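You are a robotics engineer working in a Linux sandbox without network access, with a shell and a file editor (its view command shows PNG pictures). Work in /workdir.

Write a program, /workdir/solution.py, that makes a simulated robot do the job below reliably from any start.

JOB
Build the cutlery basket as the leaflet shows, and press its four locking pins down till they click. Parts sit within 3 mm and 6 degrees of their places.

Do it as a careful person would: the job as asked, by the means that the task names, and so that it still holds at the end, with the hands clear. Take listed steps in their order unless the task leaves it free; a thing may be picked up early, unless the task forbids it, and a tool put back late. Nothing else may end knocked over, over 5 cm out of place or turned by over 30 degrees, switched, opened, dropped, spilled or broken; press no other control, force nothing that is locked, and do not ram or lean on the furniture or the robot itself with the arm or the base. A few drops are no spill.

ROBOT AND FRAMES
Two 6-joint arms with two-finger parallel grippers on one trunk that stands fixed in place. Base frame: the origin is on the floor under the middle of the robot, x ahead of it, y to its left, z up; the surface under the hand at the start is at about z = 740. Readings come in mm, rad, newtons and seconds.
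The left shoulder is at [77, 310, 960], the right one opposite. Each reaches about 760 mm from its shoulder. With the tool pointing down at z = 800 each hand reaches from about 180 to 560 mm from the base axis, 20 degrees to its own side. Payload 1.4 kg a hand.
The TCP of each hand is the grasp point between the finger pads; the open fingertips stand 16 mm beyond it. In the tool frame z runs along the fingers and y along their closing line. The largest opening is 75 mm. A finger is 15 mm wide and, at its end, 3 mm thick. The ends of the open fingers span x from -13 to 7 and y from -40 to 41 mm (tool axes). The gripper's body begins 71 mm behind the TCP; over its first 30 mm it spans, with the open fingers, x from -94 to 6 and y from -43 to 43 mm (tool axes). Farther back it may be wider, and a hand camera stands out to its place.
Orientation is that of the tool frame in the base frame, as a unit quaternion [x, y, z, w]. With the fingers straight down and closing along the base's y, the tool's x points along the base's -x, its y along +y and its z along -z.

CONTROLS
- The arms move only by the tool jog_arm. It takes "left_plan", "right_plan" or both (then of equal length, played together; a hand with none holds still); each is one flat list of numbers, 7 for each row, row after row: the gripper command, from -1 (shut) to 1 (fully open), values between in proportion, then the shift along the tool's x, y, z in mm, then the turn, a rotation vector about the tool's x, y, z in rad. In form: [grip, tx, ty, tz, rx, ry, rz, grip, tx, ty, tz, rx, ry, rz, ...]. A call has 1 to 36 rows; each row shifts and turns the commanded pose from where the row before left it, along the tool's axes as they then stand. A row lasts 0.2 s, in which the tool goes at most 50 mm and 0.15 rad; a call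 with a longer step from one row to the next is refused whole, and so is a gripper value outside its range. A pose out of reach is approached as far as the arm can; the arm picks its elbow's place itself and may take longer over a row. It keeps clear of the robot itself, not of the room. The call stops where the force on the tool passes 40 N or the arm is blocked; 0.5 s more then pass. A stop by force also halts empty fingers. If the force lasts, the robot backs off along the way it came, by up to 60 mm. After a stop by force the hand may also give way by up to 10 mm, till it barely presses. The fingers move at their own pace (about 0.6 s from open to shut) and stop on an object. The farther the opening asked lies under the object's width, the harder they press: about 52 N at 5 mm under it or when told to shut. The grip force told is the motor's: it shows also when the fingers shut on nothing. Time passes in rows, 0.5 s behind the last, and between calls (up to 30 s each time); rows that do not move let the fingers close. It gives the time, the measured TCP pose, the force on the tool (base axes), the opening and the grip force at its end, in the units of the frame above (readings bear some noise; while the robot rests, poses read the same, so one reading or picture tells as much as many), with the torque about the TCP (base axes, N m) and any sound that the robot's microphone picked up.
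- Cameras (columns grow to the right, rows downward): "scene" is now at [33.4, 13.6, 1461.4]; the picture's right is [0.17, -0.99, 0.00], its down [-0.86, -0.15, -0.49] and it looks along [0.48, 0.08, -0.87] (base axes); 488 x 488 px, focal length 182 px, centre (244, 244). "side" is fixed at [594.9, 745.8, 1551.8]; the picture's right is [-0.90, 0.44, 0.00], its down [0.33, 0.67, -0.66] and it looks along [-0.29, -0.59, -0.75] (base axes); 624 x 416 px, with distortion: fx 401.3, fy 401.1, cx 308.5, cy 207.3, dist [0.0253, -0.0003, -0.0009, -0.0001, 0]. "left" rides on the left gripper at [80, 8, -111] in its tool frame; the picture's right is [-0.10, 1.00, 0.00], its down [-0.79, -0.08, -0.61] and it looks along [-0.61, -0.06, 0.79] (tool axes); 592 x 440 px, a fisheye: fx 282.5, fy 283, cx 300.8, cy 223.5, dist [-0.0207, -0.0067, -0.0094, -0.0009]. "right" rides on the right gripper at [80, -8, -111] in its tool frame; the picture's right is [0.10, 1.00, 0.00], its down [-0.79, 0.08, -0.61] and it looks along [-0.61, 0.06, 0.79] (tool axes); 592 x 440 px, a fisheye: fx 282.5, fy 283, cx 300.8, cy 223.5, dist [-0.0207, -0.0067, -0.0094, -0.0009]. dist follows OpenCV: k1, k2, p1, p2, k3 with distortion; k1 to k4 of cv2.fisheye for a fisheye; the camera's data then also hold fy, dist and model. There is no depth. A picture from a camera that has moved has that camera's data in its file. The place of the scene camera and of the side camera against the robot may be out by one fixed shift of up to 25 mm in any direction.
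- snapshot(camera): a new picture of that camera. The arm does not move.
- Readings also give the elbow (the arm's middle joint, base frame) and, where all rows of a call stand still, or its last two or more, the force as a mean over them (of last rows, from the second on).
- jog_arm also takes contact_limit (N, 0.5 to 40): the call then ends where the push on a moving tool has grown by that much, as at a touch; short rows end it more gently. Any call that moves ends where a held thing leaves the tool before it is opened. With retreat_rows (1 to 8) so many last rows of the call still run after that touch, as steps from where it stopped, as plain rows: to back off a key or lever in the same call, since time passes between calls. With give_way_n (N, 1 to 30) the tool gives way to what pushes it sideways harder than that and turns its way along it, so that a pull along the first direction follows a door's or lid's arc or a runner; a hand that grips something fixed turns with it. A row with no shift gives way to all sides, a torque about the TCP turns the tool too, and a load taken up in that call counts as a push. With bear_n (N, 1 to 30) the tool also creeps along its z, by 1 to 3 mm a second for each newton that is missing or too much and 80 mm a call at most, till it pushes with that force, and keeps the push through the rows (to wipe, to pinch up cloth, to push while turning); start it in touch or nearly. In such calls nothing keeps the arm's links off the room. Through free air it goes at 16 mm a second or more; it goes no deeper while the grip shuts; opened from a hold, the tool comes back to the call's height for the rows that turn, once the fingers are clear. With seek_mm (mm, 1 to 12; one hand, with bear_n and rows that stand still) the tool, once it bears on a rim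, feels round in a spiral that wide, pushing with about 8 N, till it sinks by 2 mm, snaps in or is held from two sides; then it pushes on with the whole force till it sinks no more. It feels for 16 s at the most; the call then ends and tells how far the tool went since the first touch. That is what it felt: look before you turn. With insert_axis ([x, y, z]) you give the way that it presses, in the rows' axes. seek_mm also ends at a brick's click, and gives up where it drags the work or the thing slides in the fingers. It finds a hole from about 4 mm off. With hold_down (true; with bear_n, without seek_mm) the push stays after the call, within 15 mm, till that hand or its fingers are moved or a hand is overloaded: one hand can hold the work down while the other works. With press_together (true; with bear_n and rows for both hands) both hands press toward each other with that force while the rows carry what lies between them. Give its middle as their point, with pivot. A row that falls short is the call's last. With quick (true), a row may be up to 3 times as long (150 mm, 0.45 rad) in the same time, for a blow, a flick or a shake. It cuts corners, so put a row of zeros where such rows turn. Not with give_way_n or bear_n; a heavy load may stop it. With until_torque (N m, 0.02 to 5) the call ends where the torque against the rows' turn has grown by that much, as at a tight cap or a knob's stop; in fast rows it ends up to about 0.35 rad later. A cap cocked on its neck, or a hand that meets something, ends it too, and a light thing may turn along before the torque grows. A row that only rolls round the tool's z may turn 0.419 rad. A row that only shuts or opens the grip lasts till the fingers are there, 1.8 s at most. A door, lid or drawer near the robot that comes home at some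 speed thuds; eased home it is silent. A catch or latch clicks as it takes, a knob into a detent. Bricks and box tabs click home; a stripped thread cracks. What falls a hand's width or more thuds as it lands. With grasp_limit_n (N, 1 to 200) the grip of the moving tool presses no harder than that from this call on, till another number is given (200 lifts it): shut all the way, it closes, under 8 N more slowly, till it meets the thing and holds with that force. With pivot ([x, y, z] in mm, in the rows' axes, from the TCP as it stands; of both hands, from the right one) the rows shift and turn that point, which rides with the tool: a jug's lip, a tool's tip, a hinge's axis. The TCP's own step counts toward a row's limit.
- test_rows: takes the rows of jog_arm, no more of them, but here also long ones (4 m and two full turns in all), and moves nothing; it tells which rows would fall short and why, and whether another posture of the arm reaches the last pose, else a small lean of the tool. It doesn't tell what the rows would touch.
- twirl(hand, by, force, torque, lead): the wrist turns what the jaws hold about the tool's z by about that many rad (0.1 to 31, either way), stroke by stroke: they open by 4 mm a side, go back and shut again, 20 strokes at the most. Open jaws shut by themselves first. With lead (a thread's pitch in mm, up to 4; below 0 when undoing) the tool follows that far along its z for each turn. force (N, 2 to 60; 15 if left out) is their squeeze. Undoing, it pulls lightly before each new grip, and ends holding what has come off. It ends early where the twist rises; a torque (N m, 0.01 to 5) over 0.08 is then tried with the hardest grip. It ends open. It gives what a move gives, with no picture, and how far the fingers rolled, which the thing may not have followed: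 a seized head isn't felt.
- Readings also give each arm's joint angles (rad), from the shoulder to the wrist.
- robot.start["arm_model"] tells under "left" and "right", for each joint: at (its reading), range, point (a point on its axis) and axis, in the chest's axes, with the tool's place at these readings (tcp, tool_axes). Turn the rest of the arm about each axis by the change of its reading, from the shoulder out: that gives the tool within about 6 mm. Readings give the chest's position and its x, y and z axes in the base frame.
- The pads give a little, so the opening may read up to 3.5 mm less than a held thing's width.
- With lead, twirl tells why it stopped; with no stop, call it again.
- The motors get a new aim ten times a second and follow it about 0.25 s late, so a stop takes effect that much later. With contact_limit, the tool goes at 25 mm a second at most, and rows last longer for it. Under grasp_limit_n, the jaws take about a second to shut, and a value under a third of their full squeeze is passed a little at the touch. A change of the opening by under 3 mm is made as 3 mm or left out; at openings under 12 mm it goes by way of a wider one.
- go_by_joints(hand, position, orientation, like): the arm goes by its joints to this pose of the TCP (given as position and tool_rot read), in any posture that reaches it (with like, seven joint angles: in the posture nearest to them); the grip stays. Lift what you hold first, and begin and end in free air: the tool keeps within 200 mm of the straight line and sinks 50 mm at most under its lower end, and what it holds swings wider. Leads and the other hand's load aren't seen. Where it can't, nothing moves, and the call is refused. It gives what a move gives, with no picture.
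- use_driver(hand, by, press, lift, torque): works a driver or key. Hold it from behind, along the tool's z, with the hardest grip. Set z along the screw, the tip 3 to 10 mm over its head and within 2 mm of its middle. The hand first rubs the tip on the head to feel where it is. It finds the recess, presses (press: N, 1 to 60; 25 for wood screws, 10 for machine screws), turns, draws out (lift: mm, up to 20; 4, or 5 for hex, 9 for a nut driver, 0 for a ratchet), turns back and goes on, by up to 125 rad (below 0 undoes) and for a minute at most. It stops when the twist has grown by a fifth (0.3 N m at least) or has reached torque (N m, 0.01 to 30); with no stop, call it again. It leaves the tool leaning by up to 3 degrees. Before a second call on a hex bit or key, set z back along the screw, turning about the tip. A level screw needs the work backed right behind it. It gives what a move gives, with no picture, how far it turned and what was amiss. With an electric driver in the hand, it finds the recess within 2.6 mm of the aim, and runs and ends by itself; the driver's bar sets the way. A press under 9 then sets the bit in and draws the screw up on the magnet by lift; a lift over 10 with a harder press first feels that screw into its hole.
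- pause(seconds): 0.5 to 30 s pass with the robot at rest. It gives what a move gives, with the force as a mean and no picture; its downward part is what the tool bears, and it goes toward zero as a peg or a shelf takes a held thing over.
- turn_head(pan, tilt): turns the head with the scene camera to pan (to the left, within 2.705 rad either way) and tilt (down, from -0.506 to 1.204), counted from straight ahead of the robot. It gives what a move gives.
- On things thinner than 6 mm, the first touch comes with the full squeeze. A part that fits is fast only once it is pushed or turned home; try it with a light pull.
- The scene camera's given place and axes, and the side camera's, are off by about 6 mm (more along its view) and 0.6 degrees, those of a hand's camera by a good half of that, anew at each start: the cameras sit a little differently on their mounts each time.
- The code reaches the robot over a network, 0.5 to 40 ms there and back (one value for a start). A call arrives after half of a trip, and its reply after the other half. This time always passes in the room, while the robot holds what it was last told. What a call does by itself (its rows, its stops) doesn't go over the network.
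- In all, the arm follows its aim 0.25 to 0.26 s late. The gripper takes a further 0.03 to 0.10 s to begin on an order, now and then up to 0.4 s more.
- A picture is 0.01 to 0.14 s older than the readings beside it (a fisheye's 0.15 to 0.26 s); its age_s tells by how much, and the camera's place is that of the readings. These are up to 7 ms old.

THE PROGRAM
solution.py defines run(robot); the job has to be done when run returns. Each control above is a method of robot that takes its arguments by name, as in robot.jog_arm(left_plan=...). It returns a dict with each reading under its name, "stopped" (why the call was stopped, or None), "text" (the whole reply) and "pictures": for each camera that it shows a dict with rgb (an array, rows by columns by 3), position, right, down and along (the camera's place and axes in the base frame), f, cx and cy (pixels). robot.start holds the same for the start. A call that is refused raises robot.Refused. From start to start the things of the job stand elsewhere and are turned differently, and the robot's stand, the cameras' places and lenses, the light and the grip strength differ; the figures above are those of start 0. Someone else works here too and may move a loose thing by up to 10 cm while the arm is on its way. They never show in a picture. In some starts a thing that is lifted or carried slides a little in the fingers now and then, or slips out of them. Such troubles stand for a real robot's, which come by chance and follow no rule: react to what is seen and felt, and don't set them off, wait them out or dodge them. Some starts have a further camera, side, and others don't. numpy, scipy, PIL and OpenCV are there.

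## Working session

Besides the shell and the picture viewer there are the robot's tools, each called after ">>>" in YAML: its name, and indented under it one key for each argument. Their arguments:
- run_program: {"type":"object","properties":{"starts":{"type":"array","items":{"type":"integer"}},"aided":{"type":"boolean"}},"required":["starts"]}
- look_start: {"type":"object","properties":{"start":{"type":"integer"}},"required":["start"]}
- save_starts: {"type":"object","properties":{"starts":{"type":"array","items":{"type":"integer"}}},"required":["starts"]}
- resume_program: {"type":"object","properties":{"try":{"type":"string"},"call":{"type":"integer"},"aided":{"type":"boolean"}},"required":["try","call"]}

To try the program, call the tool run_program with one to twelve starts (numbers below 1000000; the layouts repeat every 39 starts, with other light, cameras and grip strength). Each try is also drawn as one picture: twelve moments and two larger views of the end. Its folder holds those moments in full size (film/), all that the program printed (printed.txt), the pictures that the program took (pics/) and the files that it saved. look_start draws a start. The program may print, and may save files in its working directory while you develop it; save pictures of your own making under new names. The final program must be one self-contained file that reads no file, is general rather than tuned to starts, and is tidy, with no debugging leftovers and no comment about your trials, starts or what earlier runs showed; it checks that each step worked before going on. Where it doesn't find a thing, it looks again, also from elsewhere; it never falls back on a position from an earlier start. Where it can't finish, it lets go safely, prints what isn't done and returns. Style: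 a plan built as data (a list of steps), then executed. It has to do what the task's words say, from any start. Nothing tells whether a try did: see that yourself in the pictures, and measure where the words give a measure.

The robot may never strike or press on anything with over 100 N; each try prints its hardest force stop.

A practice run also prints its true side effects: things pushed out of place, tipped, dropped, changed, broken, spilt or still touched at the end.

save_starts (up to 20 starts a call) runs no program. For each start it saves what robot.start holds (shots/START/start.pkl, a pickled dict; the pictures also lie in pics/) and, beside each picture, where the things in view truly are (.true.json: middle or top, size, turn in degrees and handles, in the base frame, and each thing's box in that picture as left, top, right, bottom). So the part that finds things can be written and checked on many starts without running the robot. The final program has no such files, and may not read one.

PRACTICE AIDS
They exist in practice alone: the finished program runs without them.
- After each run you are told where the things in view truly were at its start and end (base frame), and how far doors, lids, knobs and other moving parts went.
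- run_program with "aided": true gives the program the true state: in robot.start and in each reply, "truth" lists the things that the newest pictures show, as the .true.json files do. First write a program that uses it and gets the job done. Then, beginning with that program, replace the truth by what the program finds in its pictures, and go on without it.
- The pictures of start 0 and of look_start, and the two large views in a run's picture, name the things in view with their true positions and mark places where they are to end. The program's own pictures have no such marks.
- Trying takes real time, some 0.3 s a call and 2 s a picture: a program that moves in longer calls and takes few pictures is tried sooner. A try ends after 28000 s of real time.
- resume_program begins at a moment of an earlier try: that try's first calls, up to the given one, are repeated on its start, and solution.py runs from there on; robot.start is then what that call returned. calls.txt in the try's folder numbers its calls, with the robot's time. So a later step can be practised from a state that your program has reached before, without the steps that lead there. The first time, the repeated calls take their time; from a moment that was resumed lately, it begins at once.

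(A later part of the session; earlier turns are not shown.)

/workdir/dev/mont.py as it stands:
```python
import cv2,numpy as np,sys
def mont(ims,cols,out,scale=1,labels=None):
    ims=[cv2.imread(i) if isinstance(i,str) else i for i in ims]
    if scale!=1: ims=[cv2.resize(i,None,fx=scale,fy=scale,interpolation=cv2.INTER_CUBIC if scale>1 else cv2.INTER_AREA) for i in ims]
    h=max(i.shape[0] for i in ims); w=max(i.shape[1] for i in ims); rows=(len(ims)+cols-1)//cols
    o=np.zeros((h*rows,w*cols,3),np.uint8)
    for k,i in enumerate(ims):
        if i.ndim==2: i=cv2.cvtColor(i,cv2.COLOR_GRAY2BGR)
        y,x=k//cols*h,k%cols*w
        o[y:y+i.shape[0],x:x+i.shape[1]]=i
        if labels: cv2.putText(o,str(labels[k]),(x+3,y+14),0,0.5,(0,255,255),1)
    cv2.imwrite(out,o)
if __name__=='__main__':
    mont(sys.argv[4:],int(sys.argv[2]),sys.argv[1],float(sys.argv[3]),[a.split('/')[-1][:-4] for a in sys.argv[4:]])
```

```bash
cd /workdir; awk '/TAKE long/{f=1} f' runs/024_start72/log.txt | cut -c1-250 | head -60; cat src/f_arm.py
```

```text
[150|61] TAKE long divider left cost 1.6 at [372.1 264.5 746.3] tool z [0.25, -0.03, -0.97] phi -15 grip [-4.5  0.  59. ] 24.0 q [ 0.1  0.3  2.2  0.3  1.6 -0. ]
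[168|64]   v24 l ba:362/0.59(2.2) ra:33/0.85(1.7) lo:77/0.94 le:25/0.88(2.1) 
[170|65]   run 0 [ 1.  -1.   1.8] 
[170|66]   v25 l ba:329/0.54(2.2) lo:77/0.92 
[175|67]   run 22 [ 0.9 -1.4  1. ] 
[176|68]   grip 0 3.2
[179|69] FIT long divider seat [425.7   2.5 744.1] basket
[184|71]   v26 l ba:282/0.70(3.6) lo*:24/0.68 rel [-4.4 -1.1 99. ][-4.4 -1.3 96.6] sd [1.  2.4 3.9] in [ 9.8  0.3 57.8] t-e [ 0.3 -1.1 -1.8] tilt 0
[189|73]   v27 r ba:200/0.61(3.5) lo:44/0.83(1.8) lo*:120/0.90(1.2) rel [-2.5 -1.8 97.9][-2.5 -1.8 96.6] sd [0.6 0.4 0.5] in [ 8.9  0.3 58.5] t-e [ 0.8 -0.3 -1.3] tilt 0
[191|74]   run 0 [ 0.3 -1.2 -0.5] [-0.7 -1.3  0.6]
[191|75]   v28 l ba:267/0.73(2.0) lo*:26/0.80 rel [-0.6 -0.8 80.1][-0.6 -1.  79.6] sd [0.4 0.6 0.6] in [ 9.2  0.2 58.1] t-e [-0.2 -1.6 -0.9] tilt 0
[191|76]   v29 r ba:186/0.57 lo*:112/0.91(1.2) rel [ 0.5 -0.9 79.7][ 0.5 -1.  79.2] sd [0.3 0.3 0.4] in [ 8.5  0.2 58.6] t-e [-0.2 -0.5 -0.5] tilt 0
[194|77]   run 0 [ 0.6 -0.6 -0. ] [-0.3 -0.7 -0.9]
[194|78]   v30 l ba:261/0.74 lo*:25/0.86 rel [-1.   0.1 73.2][-1.   0.8 73.7] sd [0.3 0.4 0.4] in [ 8.2  0.1 58.6] t-e [ 0.4 -0.3 -0.5] tilt 0
[194|79]   v31 r ba:185/0.58 lo*:106/0.92 rel [-0.7 -0.  72.9][-0.7  0.8 73.5] sd [0.3 0.3 0.3] in [ 8.1  0.1 58.8] t-e [ 0.4  0.1 -0.2] tilt 0
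[198|80]   run 10 [ 1.3 -0.1 -0.4] [ 0.  -0.2 -0.1]
[199|81]   push 3 [423.7   3.1 790.7] F [ 0.2 -1.1 -0.7]
[199|82]   v32 l ba:245/0.73 lo*:26/0.71 rel [-0.8 -0.7 47.3][-0.8 -0.9 45.7] sd [0.4 0.8 1.2] in [ 7.9  0.  58.8] t-e [-0.8  0.3 -0.5] tilt 1
[199|83]   v33 r ba:181/0.60 lo*:91/0.84 rel [-0.8 -0.7 47.6][-0.8 -0.9 45.1] sd [0.3 0.3 0.5] in [ 8.2  0.  58.8] t-e [-0.7  0.4 -0.4] tilt 1
[201|84]   push 3 [423.9   3.1 790.5] F [ 0.  -1.1 -0.1]
[204|86]   push 6 [424.3   3.2 744.3] F [ 0.6 -1.9 12.6]
[206|87]   push 0 [424.9   3.  745.4] F [ 0.8 -0.9  6.4]
[208|88]   grip 24.0 24.5
[210|90]   v34 r ba:299/0.61 lo:88/0.81 rel [0.2 0.7 0.4][0.2 0.  1.8] sd [0.5 0.3 0.8]  t-e [-1.5  0.9 -0.1] tilt 0
[210|92]   RECON long divider [-7.2  1.3  2.3]
[210|92]   v35/36 l ba:202/0.75(2.0) lo:109/0.93 rel [-2.6 -8.4  2.2][-2.6 -8.   2.5] sd [0.6 3.6 3. ]  t-e [ 3.4 -1.5 -1.2] tilt 0
[210|92] TAKE long divider left cost 2.2 at [417.5   5.1 746.7] tool z [-0.08, -0.27, -0.96] phi -15 grip [-16.5   0.   59. ] 24.0 q [ 0.6  0.9  1.2  0.9  1.3 -0.9]
[217|95]   v36/37 l ba:247/0.72 lo:82/0.55 t-e [ 3.2 -1.2 -1.1] tilt 0
[219|96]   run 0 [-0.8  1.5 -1.6] 
[219|97]   v37/38 l ba:224/0.73(2.0) lo:80/0.54 t-e [ 3.1 -0.6 -1.2] tilt 0
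[224|98]   run 22 [1.  0.8 0.6] 
[225|99]   grip 0 3.6
[227|100] FIT long divider seat [425.8   3.1 744.3] basket
[229|102]   TRUEMOVE cutlery basket [395.  -1. 775.] [394.   3. 821.]
[229|102]   v38/39 l ba:297/0.09! ra:103/0.08! raT:31/0.28! lo*:24/0.75 le:68/0.97(2.8) rel [-8.1 -3.4 88.1][-8.5 -1.9 73.1] sd [1.2 2.5 3.9] in [ 0.7  0.5 61.1] t-e [  2.2  -6.1 -48.5] tilt 3
[229|102] PRINT Setback: the basket isn't where it was
[230|103]   grip 42 42.1
[232|105] SEEK basket [392.7   0.9 740.3]
[243|108]   TRUEMOVE cutlery basket [394.   3. 821.] [300. 482. 969.]
[243|108]   v39/40 r ba:297/0.09! lo*:0/0.00! 
[246|110]   v40/41 r ba:297/0.09! pi:38/0.88(1.7) lo*:0/0.00! le:29/0.85(1.7) 
[246|110]   sweep basket 0 False [392.7   0.8 740.3] 0.0
[246|110]   sweep basket 104 False [392.7   0.8 740.3] 0.0
[246|110] PRINT Setback: the basket is lost
[250|111]   grip 42 42.1
[252|113] SEEK basket [392.7   0.8 740.3]
[255|115]   TRUEMOVE cutlery basket [300. 482. 969.] [298. 482. 965.]
[255|115]   v41/42 r ba:297/0.09! lo*:0/0.00! 
[258|117]   v42/43 r ba:297/0.09! lo*:0/0.00! 
[258|117]   sweep basket 0 False [392.7   0.8 740.3] 0.0
[258|117]   sweep basket 104 False [392.7   0.8 740.3] 0.0
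[258|117] PRINT Setback: the basket is lost
[262|118]   grip 42 42.1
[263|120] SEEK basket [392.7   0.8 740.3]
[266|122]   TRUEMOVE cutlery basket [298. 482. 965.] [297. 481. 961.]
[266|122]   TRUEMOVE divider tray [387. 352. 752.] [388. 357. 752.]
[266|122]   v43/44 r ba:297/0.09! lo*:0/0.00! 
[268|124]   v44/45 r ba:297/0.09! pi:42/0.93(2.7) lo*:0/0.00! le:29/0.95(2.7) 
[268|124]   sweep basket 0 False [392.7   0.8 740.3] 0.0
[268|124]   sweep basket 104 False [392.7   0.8 740.3] 0.0
# ---------------------------------------------------------------- moving an arm

STIFFNESS = np.array([80, 80, 80, 10, 10, 10]) * 1000.0
FRICTION = np.array([0.009, 0.021, 0.015, 0.013, 0.012, 0.009])
LEAST_RUN = np.array([0.012, 0.02, 0.025, 0.025, 0.02, 0.02])
RUN_UP, RUN_SHARES = 20.0, np.array([0.7, 0.4, 0.2, 0.08, 0.0])
WIDEST = 75.0


def strides(poses):
    """The shift and the turn from each pose to the next."""
    steps = inverse(poses[:-1]) @ poses[1:]
    return np.hstack([steps[:, :3, 3], rotvec(steps[:, :3, :3])])


def raised(tool, height):
    """The tool's pose moved as nearly upward as the plane between its fingers allows."""
    return moved(tool, np.asarray(height)[..., None] * unit(Z - tool[..., 2:3, 1] * tool[..., :3, 1]))


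class Arm(Hand):
    """The joints are springs with friction, so each one's aim has to lead it."""

    def __init__(self, robot, side, world):
        super().__init__(side, world, robot.start)
        self.robot, self.gap, self.errand = robot, WIDEST, None
        self.lags, self.runs, self.heard = np.array([-FRICTION, FRICTION]), np.zeros(6), ""
        self.adopt(self.joints)

    def take_in(self, reply):
        for hand in self.world.hands:
            hand.read(reply)
        self.heard += reply["text"]
        self.reply = reply

    def adopt(self, joints):
        """The robot now aims at these joint angles."""
        self.aim, self.strain, self.command = joints.copy(), np.zeros(6), forward(self.side, joints)

    def reset_aim(self):
        """After a stop the robot's aim isn't known, and the lags that were learnt may be wrong."""
        self.lags = np.array([-FRICTION, FRICTION])
        for swing in (0, 0.06, 0.15):
            self.adopt(self.joints - swing * np.eye(6)[0])
            with contextlib.suppress(self.robot.Refused):
                return self.take_in(self.robot.go_by_joints(
                    hand=self.side, position=self.command[:3, 3].tolist(), like=np.insert(self.aim, 2, 0).tolist(),
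                    orientation=Rotation.from_matrix(self.command[:3, :3]).as_quat().tolist()))
        self.adopt(self.joints)

    def play(self, aims, rests=1):
        """Sends joint aims as rows, rounded as the robot takes them."""
        aims = np.vstack([self.aim, np.clip(np.reshape(aims, (-1, 6)), JOINT_LOW + 0.01, JOINT_HIGH - 0.01)])
        for _ in range(2):
            steps = strides(forward(self.side, aims))
            parts = np.ceil(np.maximum(norm(steps[:, :3]) / 45, norm(steps[:, 3:]) / 0.135) + 1e-9).astype(int)
            aims = np.vstack([aims[:1]] + [np.linspace(a, b, n + 1)[1:] for a, b, n in zip(aims, aims[1:], parts)])
        rows = []
        for aim in aims[1:]:
            step = strides(np.array([self.command, forward(self.side, aim)]))[0]
            rows.append(np.append(step[:3].round(1), step[3:].round(4)))
            self.command = nudged(self.command, rows[-1])
        rows = np.insert(np.reshape(rows + [np.zeros(6)] * rests, (-1, 6)), 0, 2 * self.gap / WIDEST - 1, axis=1)
        for first in range(0, len(rows), 36):
            self.take_in(self.robot.jog_arm(**{self.side + "_plan": rows[first:first + 36].ravel().tolist()}))
            if self.reply["stopped"]:
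                self.adopt(self.joints)
                raise Trouble(f"the {self.side} arm was {self.reply['stopped']}")
            if "out of reach" in self.reply["text"]:
                self.reset_aim()
                raise Trouble(f"the {self.side} arm fell short of its aim")
        self.aim = aims[-1]

    def lead(self):
        return self.aim - self.strain - self.joints

    def lag(self, step):
        return np.where(step > 0, self.lags[1], self.lags[0])

    def glide(self, path, pace=35.0):
        """Follows a path of joint angles, starting and ending gently; a push is kept up on the way."""
        path = np.vstack([self.joints, path])
        steps = strides(forward(self.side, path))
        done = np.cumsum([0, *np.maximum(norm(steps[:, :3]), 330 * norm(steps[:, 3:])) + 1e-6])
        marks = [0.0]
        while marks[-1] < done[-1]:
            marks.append(marks[-1] + min(pace, 5 + marks[-1], 2.5 + 0.45 * (done[-1] - marks[-1])))
        path = np.transpose([np.interp(marks, done, angles) for angles in path.T])
        lead, aims = self.lead(), []
        for step, joints in zip(np.diff(path, axis=0), path[1:]):
            lead = lead + np.clip(abs(step) / 0.001 - 0.3, 0, 1) * (self.lag(step) - lead)
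            aims.append(joints + lead + self.strain)
        self.play(aims, rests=2)

    def slide(self, goal, pace=20.0):
        """Takes the tool straight to a pose."""
        self.glide(self.joints_for(between(self.tool(), goal, np.linspace(0, 1, 9)[1:]))[0], pace)

    def rise(self, height):
        self.strain = np.zeros(6)
        self.slide(raised(self.tool(), height))

    def run_in(self, goal, points, beyond=0.0):
        """Comes down to a pose, or on past it, with all joints moving, so that none of them sticks.

        A run that ends at the pose tells how far the joints lag."""
        joints, margin = self.joints_for(goal)
        if margin < 0:
            raise Trouble(f"the {self.side} arm can't reach its goal")
        start = raised(goal, RUN_UP)
        back, signs = self.joints_for(start)[0] - joints, combos(*[(-1, 1)] * 6)
        for trend in (back, joints - self.joints_for(raised(goal, -RUN_UP))[0]):
            signs = np.where(abs(trend) < 0.25 * LEAST_RUN, signs, np.sign(trend))
        runs = signs * np.maximum(abs(back), LEAST_RUN)
        astray = norm(apply(self.tool_at(joints + runs), points) - apply(start, points)).max(1)
        back = runs[(astray + 0.7 * (signs * self.runs < 0).sum(1)).argmin()]
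        path = [joints + share * back for share in RUN_SHARES]
        path += [self.joints_for(raised(goal, -depth))[0] for depth in np.linspace(0, beyond, 1 + int(np.ceil(beyond / 2.5)))[1:]]
        self.runs, self.strain = back, np.zeros(6)
        self.play([joints + back + self.lag(back)] * 2 + list(path + self.lag(-back)), rests=2)
        if not beyond:
            error = joints - self.joints
            self.lags[(back < 0).astype(int), np.arange(6)] += np.where(abs(error) > 0.003, 0.8, 0.45) * error
            self.lags = np.clip(self.lags, [-FRICTION - 0.04, FRICTION - 0.04], [0.04 - FRICTION, FRICTION + 0.04])

    def torques(self, force, point):
        """What it takes of the joints to push down so hard with a point that rides with the tool."""
        joints = self.joints + self.errors[:6] + self.errors[6:12] * gravity_loads(self.side, self.joints)
        place = apply(forward(self.side, joints), point)
        return np.concatenate([-force * Z, np.cross(place, -force * Z)]) @ joint_motions(self.side, joints)

    def push(self, force, point, rests=2):
        """Winds up the joints' springs till they push down with that force."""
        strain = self.torques(force, point) / STIFFNESS
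        rows = 2 + int(abs(strain - self.strain).max() / 0.025)
        self.play(self.aim - self.strain + np.linspace(self.strain, strain, rows + 1)[1:], rests)
        self.strain = strain

    def grip(self, gap):
        self.gap = gap
        self.play([], rests=2)

    def pinches(self):
        return self.gap == 0 and max(self.errand.width - 4.5, 1.5) < self.opening < self.errand.width + 3

    def miss(self, goal, points):
        """How far points that ride with the tool are from where the goal pose has them."""
        return apply(goal, points) - apply(self.tool(), points)
```

```bash
cd /workdir; cat src/d_world.py; cd runs/024_start65; python3 ../../dev/mont.py /tmp/m.png 2 1.0 v076.jpg v077.jpg ../024_start72/v034.jpg ../024_start72/v035.jpg
```

```text
# ---------------------------------------------------------------- the filter

# How far an arm may be out: the joints' zeros, their sag under weight, the arm's foot and the tool's
# place; then the rest, which changes slowly with posture, and the gears' play, which changes fast.
ARM_DOUBT = np.array([[0.008, 0.01, 0.006, 0.037, 0.022, 0.04], [0, 0.007, 0.005, 0.1, 0.2, 0],
                      [8.5, 2, 1, 0.005, 0.012, 0.001], [0.7, 0.5, 3.5, 0.001, 0.002, 0.005],
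                      [0.7, 0.7, 0.5, 0.003, 0.0035, 0.002], [0.0024, 0.0006, 0.0006, 0.001, 0.001, 0.001]])
DRIFT_TRAVEL, PLAY_TRAVEL = 0.6, 0.015
MOUNT_DOUBT = np.array([2.2, 2.2, 3.8, 0.005, 0.005, 0.005])
EDGE_DOUBT = np.diag(np.repeat([0.15, 0.0007], 3) ** 2)
MIDDLE = np.array([400.0, 0.0, 750.0])


def doubts(level, height, tilt, yaw):
    return np.array([level, level, height, tilt, tilt, yaw])


def corrected(pose, error):
    return frame(rot(error[..., 3:]) @ pose[..., :3, :3], pose[..., :3, 3] + error[..., :3])


SEAT_DOUBT = doubts(0.5, 0.7, 0.012, 0.003)


class Thing:
    """Its pose is given in the base frame or, while a hand holds it, in that tool's frame."""

    def __init__(self, kind, pose, index, base):
        self.kind, self.shape, self.own_pose, self.index = kind, SHAPES[kind], pose, index
        self.base, self.hand, self.fit = base, None, None
        self.lost, self.locked, self.haunts, self.misses = False, False, [], []

    @property
    def pose(self):
        return self.hand.tool() @ self.own_pose if self.hand else self.own_pose

    @property
    def place(self):
        return self.pose[:3, 3]

    @property
    def root(self):
        return self.base.root if self.base else self

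    @property
    def missing(self):
        return self.lost or self.root.lost

    def rides_on(self, other):
        return self is other or (self.base is not None and self.base.rides_on(other))


class Hand:
    """What is known of an arm: its readings, and how far the truth lies from them."""

    def __init__(self, side, world, start):
        self.side, self.world, self.outward = side, world, 1 if side == "left" else -1
        self.errors = np.zeros(ARM_DOUBT.size)
        self.index, self.mount_index = world.grow(ARM_DOUBT.ravel()), world.grow(MOUNT_DOUBT)
        self.joints = np.delete(start[side + "_joint angles"], 2)
        self.read(start)
        self.mount = self.told_mount = inverse(self.read_pose) @ View(start["pictures"][side]).told_pose
        world.hands.append(self)
        slopes = np.zeros((3, len(world.cov)))
        slopes[:, self.index] = self.error_terms(np.array([0.3, 0.4, 1.5, 1.1, np.pi / 2, 0]))[:3]
        world.update(slopes, np.eye(3) / 3.5 ** 2, np.zeros(3))
        world.prior = world.cov.copy()

    def read(self, reply):
        pose = forward(self.side, np.delete(reply[self.side + "_joint angles"], 2))
        pose[:3, 3] = reply[self.side + "_position"]
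        self._arrive(pose, max(0.0, reply[self.side + "_opening"]))

    def recall(self, view):
        """Takes the arm to be where it was when it took a picture."""
        self._arrive(view.told_pose @ inverse(self.told_mount), view.opening)
        view.pose = self.camera()

    def _arrive(self, pose, opening):
        joints = solve_joints(self.side, pose)[0]
        travel = abs(joints - self.joints)
        kept = np.exp(-np.concatenate([np.full(6, norm(travel) / DRIFT_TRAVEL), travel / PLAY_TRAVEL]))
        self.errors[-12:] *= kept
        self.world.fade(self.index[-12:], kept, ARM_DOUBT[-2:].ravel())
        self.joints, self.opening, self.read_pose, self.terms = joints, opening, pose, self.error_terms(joints)

    def error_terms(self, joints):
        """The TCP's shift and the tool's turn that each of the arm's errors gives."""
        pose, motions = forward(self.side, joints), joint_motions(self.side, joints)
        here = frame(origin=pose[..., :3, 3])
        terms = [motions, motions * gravity_loads(self.side, joints)[..., None, :],
                 adjoint(frame(origin=MIDDLE)), adjoint(pose), adjoint(here), motions]
        return adjoint(inverse(here)) @ np.concatenate(np.broadcast_arrays(*terms), -1)

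    def tool(self):
        return corrected(self.read_pose, self.terms @ self.errors)

    def tool_at(self, joints):
        return corrected(forward(self.side, joints), self.error_terms(joints) @ self.errors)

    def joints_for(self, pose):
        """What the joints will read when the tool is truly at a pose, and how far that is from their ends."""
        joints, margin = solve_joints(self.side, corrected(pose, -self.terms @ self.errors))
        for _ in range(2):
            joints, margin = solve_joints(self.side, corrected(pose, -self.error_terms(joints) @ self.errors))
        return joints, margin

    def parts(self):
        """The shapes that make up the arm, with their poses."""
        _, (_, shoulder, elbow, wrist, centre, _), hinges = chain(self.side, self.joints)
        return [(gripper_shape(self.side, self.opening), self.tool()), (UPPER_ARM_ROD, along(elbow - shoulder, shoulder)),
                (FOREARM_ROD, along(elbow - wrist, wrist + 20 * Z)), (WRIST_MOTOR, along(self.outward * hinges[4], centre))]

    def camera(self):
        return self.tool() @ self.mount

    def motion(self, of_camera=False):
        """How the tool or the camera moves with the filter's state."""
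        motion = np.zeros((6, len(self.world.cov)))
        motion[:, self.index] = adjoint(frame(origin=self.tool()[:3, 3])) @ self.terms
        if of_camera:
            motion[:, self.mount_index] = adjoint(self.camera())
        return motion

    def mask(self, view):
        """The part of a picture that the gripper leaves free."""
        covered = np.zeros(view.lens.shape, np.uint8)
        for way, back, pad in finger_lines(self.side, self.opening):
            corners = np.vstack([back, pad[0] + 2.2 * (pad[1] - pad[0]), pad[0], back[0] - 19 * X])
            outline = view.project(apply(inverse(self.mount), corners))
            cv2.fillPoly(covered, [np.rint(outline).astype(np.int32)], 1)
            covered[int(outline[len(back) - 1, 1]):, 105:495] = 1
        return view.lens * (cv2.dilate(covered, np.ones((7, 7), np.uint8)) == 0)


class World:
    """The poses of all things and the arms' errors, with their joint covariance."""

    def __init__(self):
        self.cov = self.prior = np.zeros((0, 0))
        self.things, self.hands = [], []
        self.fixtures = [(STAND, np.eye(4))]
        self.daring = 0

    def forget(self):
        self.things, self.cov = [], self.prior.copy()
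        for hand in self.hands:
            hand.errors, hand.mount = 0 * hand.errors, hand.told_mount

    def mistrust(self):
        """Allows that what was learnt of the arms is partly wrong."""
        self.cov[:len(self.prior), :len(self.prior)] += 0.04 * self.prior

    def grow(self, sigmas):
        index = len(self.cov) + np.arange(len(sigmas))
        self.cov = np.pad(self.cov, (0, len(sigmas)))
        self.cov[index, index] = np.square(sigmas)
        return index

    def fade(self, index, kept, sigmas):
        self.cov[index] *= kept[:, None]
        self.cov[:, index] *= kept
        self.cov[index, index] += (1 - kept ** 2) * sigmas ** 2

    def of(self, *kinds):
        return [thing for thing in self.things if thing.kind in kinds]

    def family(self, thing):
        """A thing and all that rests on it."""
        return [rider for rider in self.things if rider.rides_on(thing)]

    def placed(self, without=()):
        """The shapes and poses of all things and arms but those named, and those that are lost."""
        arms = [part for hand in self.hands if hand not in without for part in hand.parts()]
        return [(thing.shape, thing.pose) for thing in self.things if thing not in without and not thing.missing] + arms + self.fixtures

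    def solids(self, without=()):
        return Solids(self.placed(without))

    def motion(self, thing):
        motion = thing.hand.motion() if thing.hand else np.zeros((6, len(self.cov)))
        motion[:, thing.index] = adjoint(thing.pose)
        return motion

    def _tie(self, thing, pose, motion, sigmas):
        """From now on the thing's error is that motion, and a doubt of its own."""
        link = np.eye(len(self.cov))
        link[thing.index] = np.linalg.solve(adjoint(pose), motion)
        self.cov = link @ self.cov @ link.T
        self.cov[thing.index, thing.index] += np.square(sigmas)

    def add(self, kind, pose, sigmas, base=None):
        thing = Thing(kind, pose, self.grow(np.zeros(6)), base)
        self.things.append(thing)
        self.put(thing, pose, sigmas, base)
        return thing

    def put(self, thing, pose, sigmas, base=None):
        """Forgets where a thing was; it is now believed to be at this pose, resting on base."""
        change = pose @ inverse(thing.pose)
        self._tie(thing, pose, self.motion(base) if base else np.zeros((6, len(self.cov))), sigmas)
        thing.own_pose, thing.base, thing.hand = pose, base, None
        for rider in self.things:
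            if rider.base is thing:
                self.put(rider, change @ rider.pose, SEAT_DOUBT, thing)

    def turn_over(self, thing, turn):
        """Gives a thing another of the frames in which it looks the same."""
        self._tie(thing, thing.pose @ turn, self.motion(thing), np.zeros(6))
        thing.own_pose = thing.own_pose @ turn

    def hand_over(self, thing, hand, sigmas, base=None):
        """A hand takes the thing, or with None lets go of it."""
        pose = thing.pose
        self._tie(thing, pose, self.motion(thing) - (hand.motion() if hand else 0), sigmas)
        thing.own_pose, thing.hand, thing.base = inverse(hand.tool()) @ pose if hand else pose, hand, base

    def regrip(self, thing, pose, spread):
        """The held thing now has this pose in the tool, give or take spread times a unit error."""
        self.cov[thing.index], self.cov[:, thing.index] = 0, 0
        self.cov[np.ix_(thing.index, thing.index)] = spread @ spread.T
        thing.own_pose = pose

    def loosen(self, thing, sigmas, pivot=None):
        """The thing may have moved by so much in its own or a pivot's frame, with all that rests on it."""
        spread = np.zeros((len(self.cov), 6))
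        for rider in self.family(thing):
            spread[rider.index] = adjoint(inverse(rider.pose) @ (thing.pose if pivot is None else pivot)) * sigmas
        self.cov += spread @ spread.T

    def doubt(self, thing, base, points):
        """The largest standard error in where points of a thing are against another, along x, y and z."""
        motion = self.motion(thing) - (self.motion(base) if base else 0)
        slopes = adjoint(frame(origin=-apply(thing.pose, points)))[:, :3] @ motion
        return np.sqrt(dot(slopes @ self.cov, slopes)).max(0)

    def update(self, slopes, weight, pull):
        """Takes in a measurement of slopes @ state, given by its normal equations."""
        cross = self.cov @ slopes.T
        gain = cross @ np.linalg.inv(np.eye(len(pull)) + weight @ slopes @ cross)
        self.cov -= gain @ weight @ cross.T
        self.cov = (self.cov + self.cov.T) / 2
        step = gain @ pull
        for thing in self.things:
            thing.own_pose = nudged(thing.own_pose, step[thing.index])
        for hand in self.hands:
            hand.errors += step[hand.index]
            hand.mount = nudged(hand.mount, step[hand.mount_index])

    def match(self, view, shape, pose, motion, others, mask=None, least=0.35):
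        """Fits a shape to a picture and, where enough of its edges show, learns from that."""
        view.pose = view.hand.camera()
        slopes = np.linalg.solve(adjoint(pose), motion - view.hand.motion(of_camera=True))
        fit = view.fit(shape, pose, slopes @ self.cov @ slopes.T + EDGE_DOUBT, others, mask)
        if fit.points >= 12 and fit.support > least + 2.5 / fit.points + 0.025 * min(fit.leap, 5):
            soften = np.linalg.inv(np.eye(6) + fit.weight @ EDGE_DOUBT * (1 + fit.leap ** 2))
            self.update(slopes, soften @ fit.weight, soften @ fit.pull)
            fit.used = True
        return fit

    def match_thing(self, view, thing, least=0.35):
        return self.match(view, thing.shape, thing.pose, self.motion(thing), self.solids([thing, view.hand]), None, least)

    def backing(self, views, things):
        """How well pictures bear out some things; nothing is learnt from them."""
        fits = []
        for view in views:
            view.hand.recall(view)
            fits += [self.match_thing(view, thing, least=1) for thing in things]
        return merit(fits)

    def witness(self, view, root, sigmas, bar, pivot=None):
        """A thing or a divider on it, if its support is under the bar and far better at a pose within these doubts."""
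        view.pose, cov = view.hand.camera(), self.cov.copy()
        witnesses = [rider for rider in self.family(root) if rider is root or "divider" in rider.kind]
        thing = max(witnesses, key=lambda rider: len(
            view.outline(rider.shape, rider.pose, self.solids([rider, view.hand]), view.free)[0]))
        stayed = strayed = self.match_thing(view, thing, least=1)
        if stayed.support < bar:
            self.loosen(root, sigmas, pivot)
            strayed = self.match_thing(view, thing, least=1)
        self.cov = cov
        better = strayed.support > stayed.support + 0.12 and merit([strayed]) > max(merit([stayed]) + 0.1, 0.42)
        return thing if better else None

    def reconsider(self, view, root, sigmas, bar, pivot=None):
        """Takes a thing to have moved if there is a witness to that."""
        thing, cov = self.witness(view, root, sigmas, bar, pivot), self.cov.copy()
        if thing:
            self.loosen(root, sigmas, pivot)
            self.see(view, [thing])
            self.cov = self.cov if thing.fit.used else cov

    def view_of(self, hand, picture):
        """A picture just taken; the fingers in it tell how the camera sits."""
        view = View(picture)
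        view.hand, view.opening = hand, hand.opening
        hand.recall(view)
        held = Solids([(thing.shape, thing.pose) for thing in self.things if thing.hand is hand])
        self.match(view, fingers_shape(hand.side, hand.opening), hand.tool(), hand.motion(), held, view.lens, 0.45)
        view.free, view.pose = hand.mask(view), hand.camera()
        return view

    def see(self, view, things):
        view.hand.recall(view)
        for thing in things:
            for _ in range(3):
                thing.fit = self.match_thing(view, thing)
                if not thing.fit.used or thing.fit.leap < 3:
                    break
        view.pose = view.hand.camera()

    def study(self, views, things):
        """Learns from several pictures, beginning with those that show the first of the things best."""
        views = list(views)
        while views:
            best = max(views, key=lambda view: self.backing([view], things[:1]))
            views.remove(best)
            self.see(best, things)
```

View /tmp/m.png

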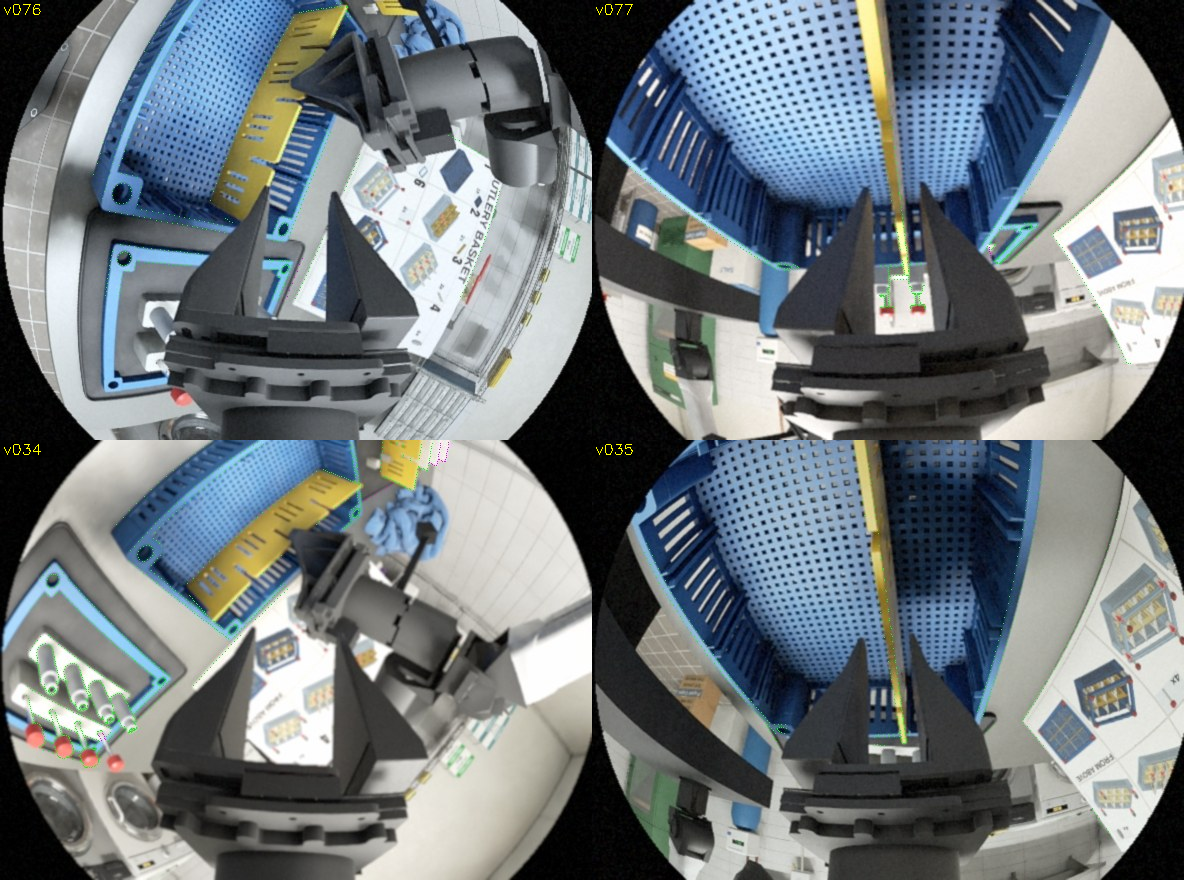

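```bash
cd /workdir; cat src/h_grips.py; for s in 63 64 66 67 68 69 70 71 74 75; do echo "== $s"; grep -E "PRINT|RECON|TRUEMOVE" runs/024_start$s/log.txt | cut -c1-140 | head -30; done
```

```text
# ---------------------------------------------------------------- grips and seats

PAD_X, HOVER = -3.0, 35.0
STANCE_SHARES = np.array([(3, 0, 0), (1.5, 1.5, 0), (0, 3, 0), (0, 2, 1), (0, 1, 2), (0, 0, 3)]) / 3


def pinch(point, tilt, reach, yaw=0.0):
    """The tool's pose with the pads round a point, which lies so far beyond the TCP."""
    return at(*point, yaw) @ turned(tilt * Y) @ DOWN @ at(-PAD_X, 0, -reach)


def spins(count):
    return np.array([at(yaw=yaw) for yaw in np.arange(count) * 2 * np.pi / count])


class Handling:
    """How a kind of thing is held and fitted.

    grips: tool poses in its frame, each with a cost, the width that the pads hold, and the opening
    for coming and going.  turns: the turns that leave it looking the same.  lift: how far it comes
    straight up.  points: what has to meet its seat.  spots: where to press to bring each of those
    down."""

    def __init__(self, grips, turns, lift, points, spots):
        self.grips, self.costs, self.widths, self.gaps = (np.array(column) for column in zip(*grips))
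        self.turns, self.upright_turns, self.flat = turns, turns[turns[:, 2, 2] > 0], len(turns) == 2
        self.points, self.spots = np.array(points, float), np.array(spots, float)
        self.lift = lift


def divider_handling(half, notches, height):
    """A divider is held by its top edge.  One that lies flat is pinched from notch to end, or from notch to notch."""
    plate, body, grips = Shape(DARK), gripper_balls("right", 24)[-38:], []
    plate.solid((-half, -9, 0), (half, 9, DIVIDER_HIGH))
    for x, tilt, bite in combos(np.arange(-96, 97, 12), np.arange(-45, 46, 15), (12, 22)):
        grip = pinch((x, 0, DIVIDER_HIGH - bite), tilt * DEG, 6)
        if abs(x) < half - 28 and (Solids([(plate, np.eye(4))]).distance(apply(grip, body[:, :3])) - body[:, 3]).min() > 6:
            grips.append((grip, (x / 60) ** 2 + (tilt / 28) ** 2 + (22 - bite) / 5, DIVIDER_THICK, 24))
    for a, b in np.reshape([-half, *np.add.outer(notches, (-NOTCH / 2, NOTCH / 2)).ravel(), half], (-1, 2)):
        at_end = half in (-a, b)
        for yaw, tilt, reach in combos((-90, 90), np.arange(-45, 46, 15), (9, 13, 16)):
            if reach < 16 or abs(tilt) > 20:
                grip = at((a + b) / 2, 0, height) @ turned(90 * DEG * X) @ pinch(0 * Z, tilt * DEG, reach, yaw * DEG)
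                grips.append((grip, 6 - 3 * at_end + (tilt / 22) ** 2 + (reach - 9) / 3, b - a, b - a + 2.6 + 0.8 * at_end))
    return Handling(grips, spins(2), 45, [(-half, 0, 0), (half, 0, 0)], [(30 - half, 0, DIVIDER_HIGH), (half - 30, 0, DIVIDER_HIGH)])


def frame_handling(wall, height, reach, longs, shorts, gap, lift):
    """Basket and rail are held by a long or a short wall, as near to its middle as can be."""
    x, y = BASKET_HALF - wall / 2
    places = [((u, sign * y, height), 0, u) for u in longs for sign in (-1, 1)]
    places += [((sign * x, u, height), np.pi / 2, np.hypot(u, 45)) for u in shorts for sign in (-1, 1)]
    grips = [(pinch(place, tilt * DEG, reach, yaw) @ at(z=-abs(tilt) / 9), (off / 50) ** 2 + (tilt / 28) ** 2, wall, gap)
             for place, yaw, off in places for tilt in range(-45, 46, 15)]
    return Handling(grips, spins(2), lift, np.insert(CORNERS, 2, 0, axis=1), np.insert(np.sign(CORNERS) * (100, y), 2, RAIL_HIGH, axis=1))


def post_handling():
    grips = [(pinch((0, 0, z), tilt * DEG, reach), (tilt / 35) ** 2 + (reach / 9) ** 2 + abs(z - 10) / 20 + 12 / (gap - 24), 2 * POST_RADIUS, gap)
             for tilt in np.unique(np.outer((-1, 1), (0, 15, 30, 40, 50, 60, 65, 70, 75, 80, 85, 90)))
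             for z in (0, 10, 16) for reach in (2, 8, 12) for gap in (28, 32, 42)]
    return Handling(grips, np.vstack([spins(24), spins(24) @ turned(np.pi * X)]), 40, [-POST_LONG / 2 * Z], [POST_LONG / 2 * Z])


def pin_handling():
    """A pin is held by its head or, where that can't be reached, by its shaft."""
    grips = [(pinch((0, 0, PIN_LONG - 8), tilt * DEG, reach), (tilt / 35) ** 2 + (reach / 6) ** 2 + 12 / (gap - 24) - 1.7, 2 * HEAD_RADIUS, gap)
             for tilt in range(-90, 91, 10) for reach in (6, 11) for gap in (30, 40)]
    head, fingers = Solids([(rod_shape(HEAD_RADIUS, PIN_LONG - HEAD_HIGH, PIN_LONG), np.eye(4))]), gripper_balls("right", 2 * PIN_RADIUS)
    for z, tilt, reach in combos((12, 35, 60), np.arange(-165, 166, 15), (7, 13)):
        grip = pinch((0, 0, z), tilt * DEG, reach)
        if (head.distance(apply(grip, fingers[:, :3])) - fingers[:, 3]).min() > 4:
            grips.append((grip, 5 + (reach / 8) ** 2 + abs(z - 60) / 25 + abs(abs(tilt) - 90) / 60, 2 * PIN_RADIUS, 22))
    return Handling(grips, spins(24), 55, [0 * Z], [PIN_LONG * Z])


HANDLING = {
    "long divider": divider_handling(LONG_HALF, SHORT_SLOTS, DIVIDER_HIGH - 20),
    "short divider": divider_handling(SHORT_HALF, LONG_SLOTS, 20),
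    "post": post_handling(),
    "rail": frame_handling(RAIL_BAR, 7, 11, range(-80, 81, 20), range(-40, 41, 20), 32, 120),
    "pin": pin_handling(),
    "basket": frame_handling(RIBBED_WALL, BASKET_HIGH - 16, 4, (-34, 34), (0,), 36, 40),
}


@dataclass
class Seat:
    """Where the fingers leave a thing: its pose on another thing or, with none, in the base frame.

    It slides in by depth and is caught after catch of that; then it still stands proud by so much.
    The toll is what it costs to take the thing on from there.  A seat with a taker lies in
    the air: that arm takes the thing over."""
    base: Thing
    offset: np.ndarray
    depth: float = 0.0
    catch: float = 0.0
    proud: float = 0.0
    toll: float = 0.0
    taker: Arm = None
    onward: list = None

    @property
    def pose(self):
        return self.base.pose @ self.offset if self.base else self.offset

    def misfit(self, thing):
        """How far each of a thing's points lies from its final place."""
        way, local = HANDLING[thing.kind], inverse(self.pose) @ thing.pose
        poses = way.turns @ local if way.flat else local @ way.turns
        offsets = apply(poses, way.points) - way.points + self.proud * Z
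        return offsets[norm(offsets).max(-1).argmin()]

    def holds(self, thing):
        """Whether the thing is in the seat, if not all the way."""
        misfit = self.misfit(thing)
        return not thing.hand and norm(misfit[:, :2]).max() < 5 and -8 < misfit[:, 2].min() < self.proud + max(self.depth - 4, 8)


def seat_of(thing):
    """The place where a thing now rests, as a seat to put it back in."""
    if thing.base is None:
        return Seat(None, thing.pose)
    return Seat(thing.base, inverse(thing.base.pose) @ thing.pose, min(HANDLING[thing.kind].lift, 55) - 20, 7)


class Stances:
    """The ways for an arm to have a thing at a pose, and to come down on it from a height.

    costs holds one value for each grip and turn."""

    def __init__(self, arm, pose, turns, grips, gaps, height, solids, shunned=()):
        self.arm, self.gaps, self.solids, self.known = arm, np.array(gaps), solids.near(pose[:3, 3], 480), {}
        self.poses = pose @ turns @ grips[:, None]
        extremes = gripper_balls(arm.side, 0)[-38:]
        hopeful = (apply(self.poses, extremes[:, :3])[..., 2] - extremes[:, 3]).min(-1) > TABLE
        hopeful[hopeful] = solve_joints(arm.side, self.poses[hopeful])[1] > -0.05
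        hopeful &= abs(self.poses[..., 2, 1]) < 0.6
        self.joints, self.costs = np.zeros(hopeful.shape + (3, 6)), np.full(hopeful.shape, np.inf)
        if hopeful.any():
            joints, margins = arm.joints_for(raised(self.poses[hopeful][:, None], np.array([0, 22, height])))
            self.joints[hopeful] = joints
            self.costs[hopeful] = np.where(margins.min(-1) > LEAST_MARGIN - 0.012 * arm.world.daring, awkwardness(joints, margins).mean(-1), np.inf)
        self.costs += 8 * self.poses[..., 2, 1] ** 2
        for tool in shunned:
            self.costs += 4 * np.exp(-5 * ((self.poses - tool)[..., :3, :3] ** 2).sum((-1, -2)))

    def best(self, grip):
        """The best turn for a grip, and its cost; a light brush against something is dear but allowed."""
        def tightness(index):
            gap = clearance(self.arm, STANCE_SHARES @ self.joints[grip][index], self.gaps[grip], self.solids).min(-1)
            return np.where(gap > -3.6 - 3 * self.arm.world.daring, 3 / np.clip(gap, 0.8, 12) + 5 * np.maximum(0.8 - gap, 0), np.inf)
        if grip not in self.known:
            index, cost = cheapest(self.costs[grip], tightness, batch=8)
            self.known[grip] = (index[0] if index else None), cost
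        return self.known[grip]


@dataclass
class Errand:
    """An arm takes a thing, turned so, with a grip, to a seat."""
    cost: float
    arm: Arm
    thing: Thing
    turn: np.ndarray
    grip: np.ndarray
    width: float
    gap: float
    seat: Seat


def lift_for(world, thing):
    """How far a thing has to come straight up; a divider may stand deep in the basket."""
    lift = HANDLING[thing.kind].lift
    if "divider" in thing.kind:
        lifted = apply(thing.pose, thing.shape.balls()[:, :3]) + lift * Z
        lift += 40 * (Solids([(basket.shape, basket.pose) for basket in world.of("basket")]).distance(lifted).min() < 8)
    return lift


def best_errand(world, arms, things, seats, limit=np.inf):
    """The easiest way for one of the arms to get one of some things of a kind to one of the seats, or None."""
    way, best = HANDLING[things[0].kind], None
    for arm, thing in itertools.product(arms, things):
        ignored = [hand for hand in world.hands if hand is not thing.hand] + [thing] * ("divider" in thing.kind)
        picks = Stances(arm, thing.pose, way.turns, way.grips, way.gaps, max(lift_for(world, thing), HOVER + 15),
                        world.solids(ignored), thing.misses)
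        for seat in [seat for seat in seats if seat.taker is not arm and picks.costs.min() < limit]:
            places = Stances(arm, seat.pose, way.upright_turns, way.grips, way.gaps, seat.depth + HOVER,
                             world.solids([*world.hands, thing]))
            costs = way.costs + seat.toll
            bounds = costs + picks.costs.min(1) + places.costs.min(1)
            for grip in np.argsort(bounds):
                if bounds[grip] >= limit:
                    break
                turn, cost = picks.best(grip)
                if costs[grip] + cost + places.costs[grip].min() < limit:
                    cost += costs[grip] + places.best(grip)[1]
                    if cost < limit:
                        best = Errand(cost, arm, thing, way.turns[turn], way.grips[grip], way.widths[grip], way.gaps[grip], seat)
                        limit = cost
    return best


def reach_costs(arm, way, poses, height):
    """For each of some poses of a thing and each grip, the cost of the easiest turn; obstacles are left out."""
    tools = poses[:, None, None] @ way.turns[::1 if way.flat else 2] @ way.grips[:, None]
    return np.max([awkwardness(*solve_joints(arm.side, moved(tools, z * Z))) for z in (0, height)], 0).min(-1)


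== 63
[355|162]   TRUEMOVE cutlery basket [464. -16. 775.] [355.  -3. 788.]
[362|166]   TRUEMOVE cutlery basket [355.  -3. 788.] [364. -13. 775.]
[1265|714] PRINT The basket is built and its four pins are locked.
[1265|714] PRINT 1264.8 266 2362
== 64
[277|127]   TRUEMOVE cutlery basket [464. -54. 775.] [379. -66. 788.]
[283|131]   TRUEMOVE cutlery basket [379. -66. 788.] [394. -53. 775.]
[342|168]   RECON long divider [-6.3  0.1  1.7]
[409|213] PRINT Setback: the long divider doesn't go right down
[477|267] PRINT Setback: the long divider doesn't go right down
[1401|850] PRINT The basket is built and its four pins are locked.
[1401|850] PRINT 1400.9 289 2438
== 66
[158|71]   TRUEMOVE cutlery basket [462.  34. 775.] [415.  11. 794.]
[164|75]   TRUEMOVE cutlery basket [415.  11. 794.] [407.   5. 775.]
[786|476]   TRUEMOVE cutlery basket [407.   5. 775.] [405.   2. 775.]
[1140|692] PRINT The basket is built and its four pins are locked.
[1140|692] PRINT 1140.5 274 2176
== 67
[211|95]   TRUEMOVE cutlery basket [509. -43. 775.] [381. -10. 788.]
[216|99]   TRUEMOVE cutlery basket [381. -10. 788.] [394.   0. 775.]
[1158|669] PRINT The basket is built and its four pins are locked.
[1158|669] PRINT 1158.0 251 2169
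== 68
[162|58]   RECON post [-0.2  4.6  6.7]
[199|73]   RECON post [ 0.2 -8.2 -6.1]
[241|102]   RECON post [-1.7  5.8 -2.7]
[330|145]   TRUEMOVE cutlery basket [391. 108. 775.] [359.  48. 789.]
[336|149]   TRUEMOVE cutlery basket [359.  48. 789.] [362.  34. 775.]
[366|157] PRINT Setback: the left arm was stopped in row 14 (left hand): the held thing left the tool; the commanded pose is now the measure
[467|198] PRINT Setback: the fingers don't get round the long divider
[496|211] PRINT Setback: the fingers don't get round the long divider
[782|372] PRINT Setback: the left arm was stopped in row 7 (left hand): the held thing left the tool; the commanded pose is now the measured
[1000|501] PRINT Setback: no hand can take a post to its seat
[1507|847] PRINT Setback: the pin won't go in
[1618|919] PRINT Setback: the pin won't go in
[1943|1153] PRINT The basket is built and its four pins are locked.
[1943|1153] PRINT 1943.0 483 3429
== 69
[317|132]   TRUEMOVE cutlery basket [530.  90. 775.] [397.  67. 791.]
[322|136]   TRUEMOVE cutlery basket [397.  67. 791.] [407.  60. 775.]
[340|145] PRINT Setback: the left arm was stopped in row 7 (left hand): the held thing left the tool; the commanded pose is now the measured
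[1296|742] PRINT The basket is built and its four pins are locked.
[1296|742] PRINT 1295.9 281 2381
== 70
[483|264]   TRUEMOVE cutlery basket [357. -19. 775.] [349. -53. 775.]
[483|265]   RECON basket [ -8.8 -34.2  -0.1]
[489|267]   RECON short divider [ -2.3   1.7 -15.9]
[864|506]   TRUEMOVE cutlery basket [349. -53. 775.] [349. -56. 775.]
[939|560]   RECON pin [ 2.4 -1.5  1.4]
[1172|695] PRINT The basket is built and its four pins are locked.
[1172|695] PRINT 1171.6 274 2256
== 71
[427|219]   RECON post [ 5.9 -0.6 -8.5]
[493|286] PRINT Setback: the post won't go in
[1385|854] PRINT Setback: the right arm fell short of its aim
[1649|1008] PRINT The basket is built and its four pins are locked.
[1649|1008] PRINT 1649.0 424 3099
== 74
[166|73]   TRUEMOVE cutlery basket [ 572. -105.  775.] [385. -83. 791.]
[171|77]   TRUEMOVE cutlery basket [385. -83. 791.] [398. -74. 775.]
[1088|618] PRINT The basket is built and its four pins are locked.
[1088|618] PRINT 1088.0 229 1953
== 75
[1247|693] PRINT The basket is built and its four pins are locked.
[1247|693] PRINT 1246.8 253 2250
```

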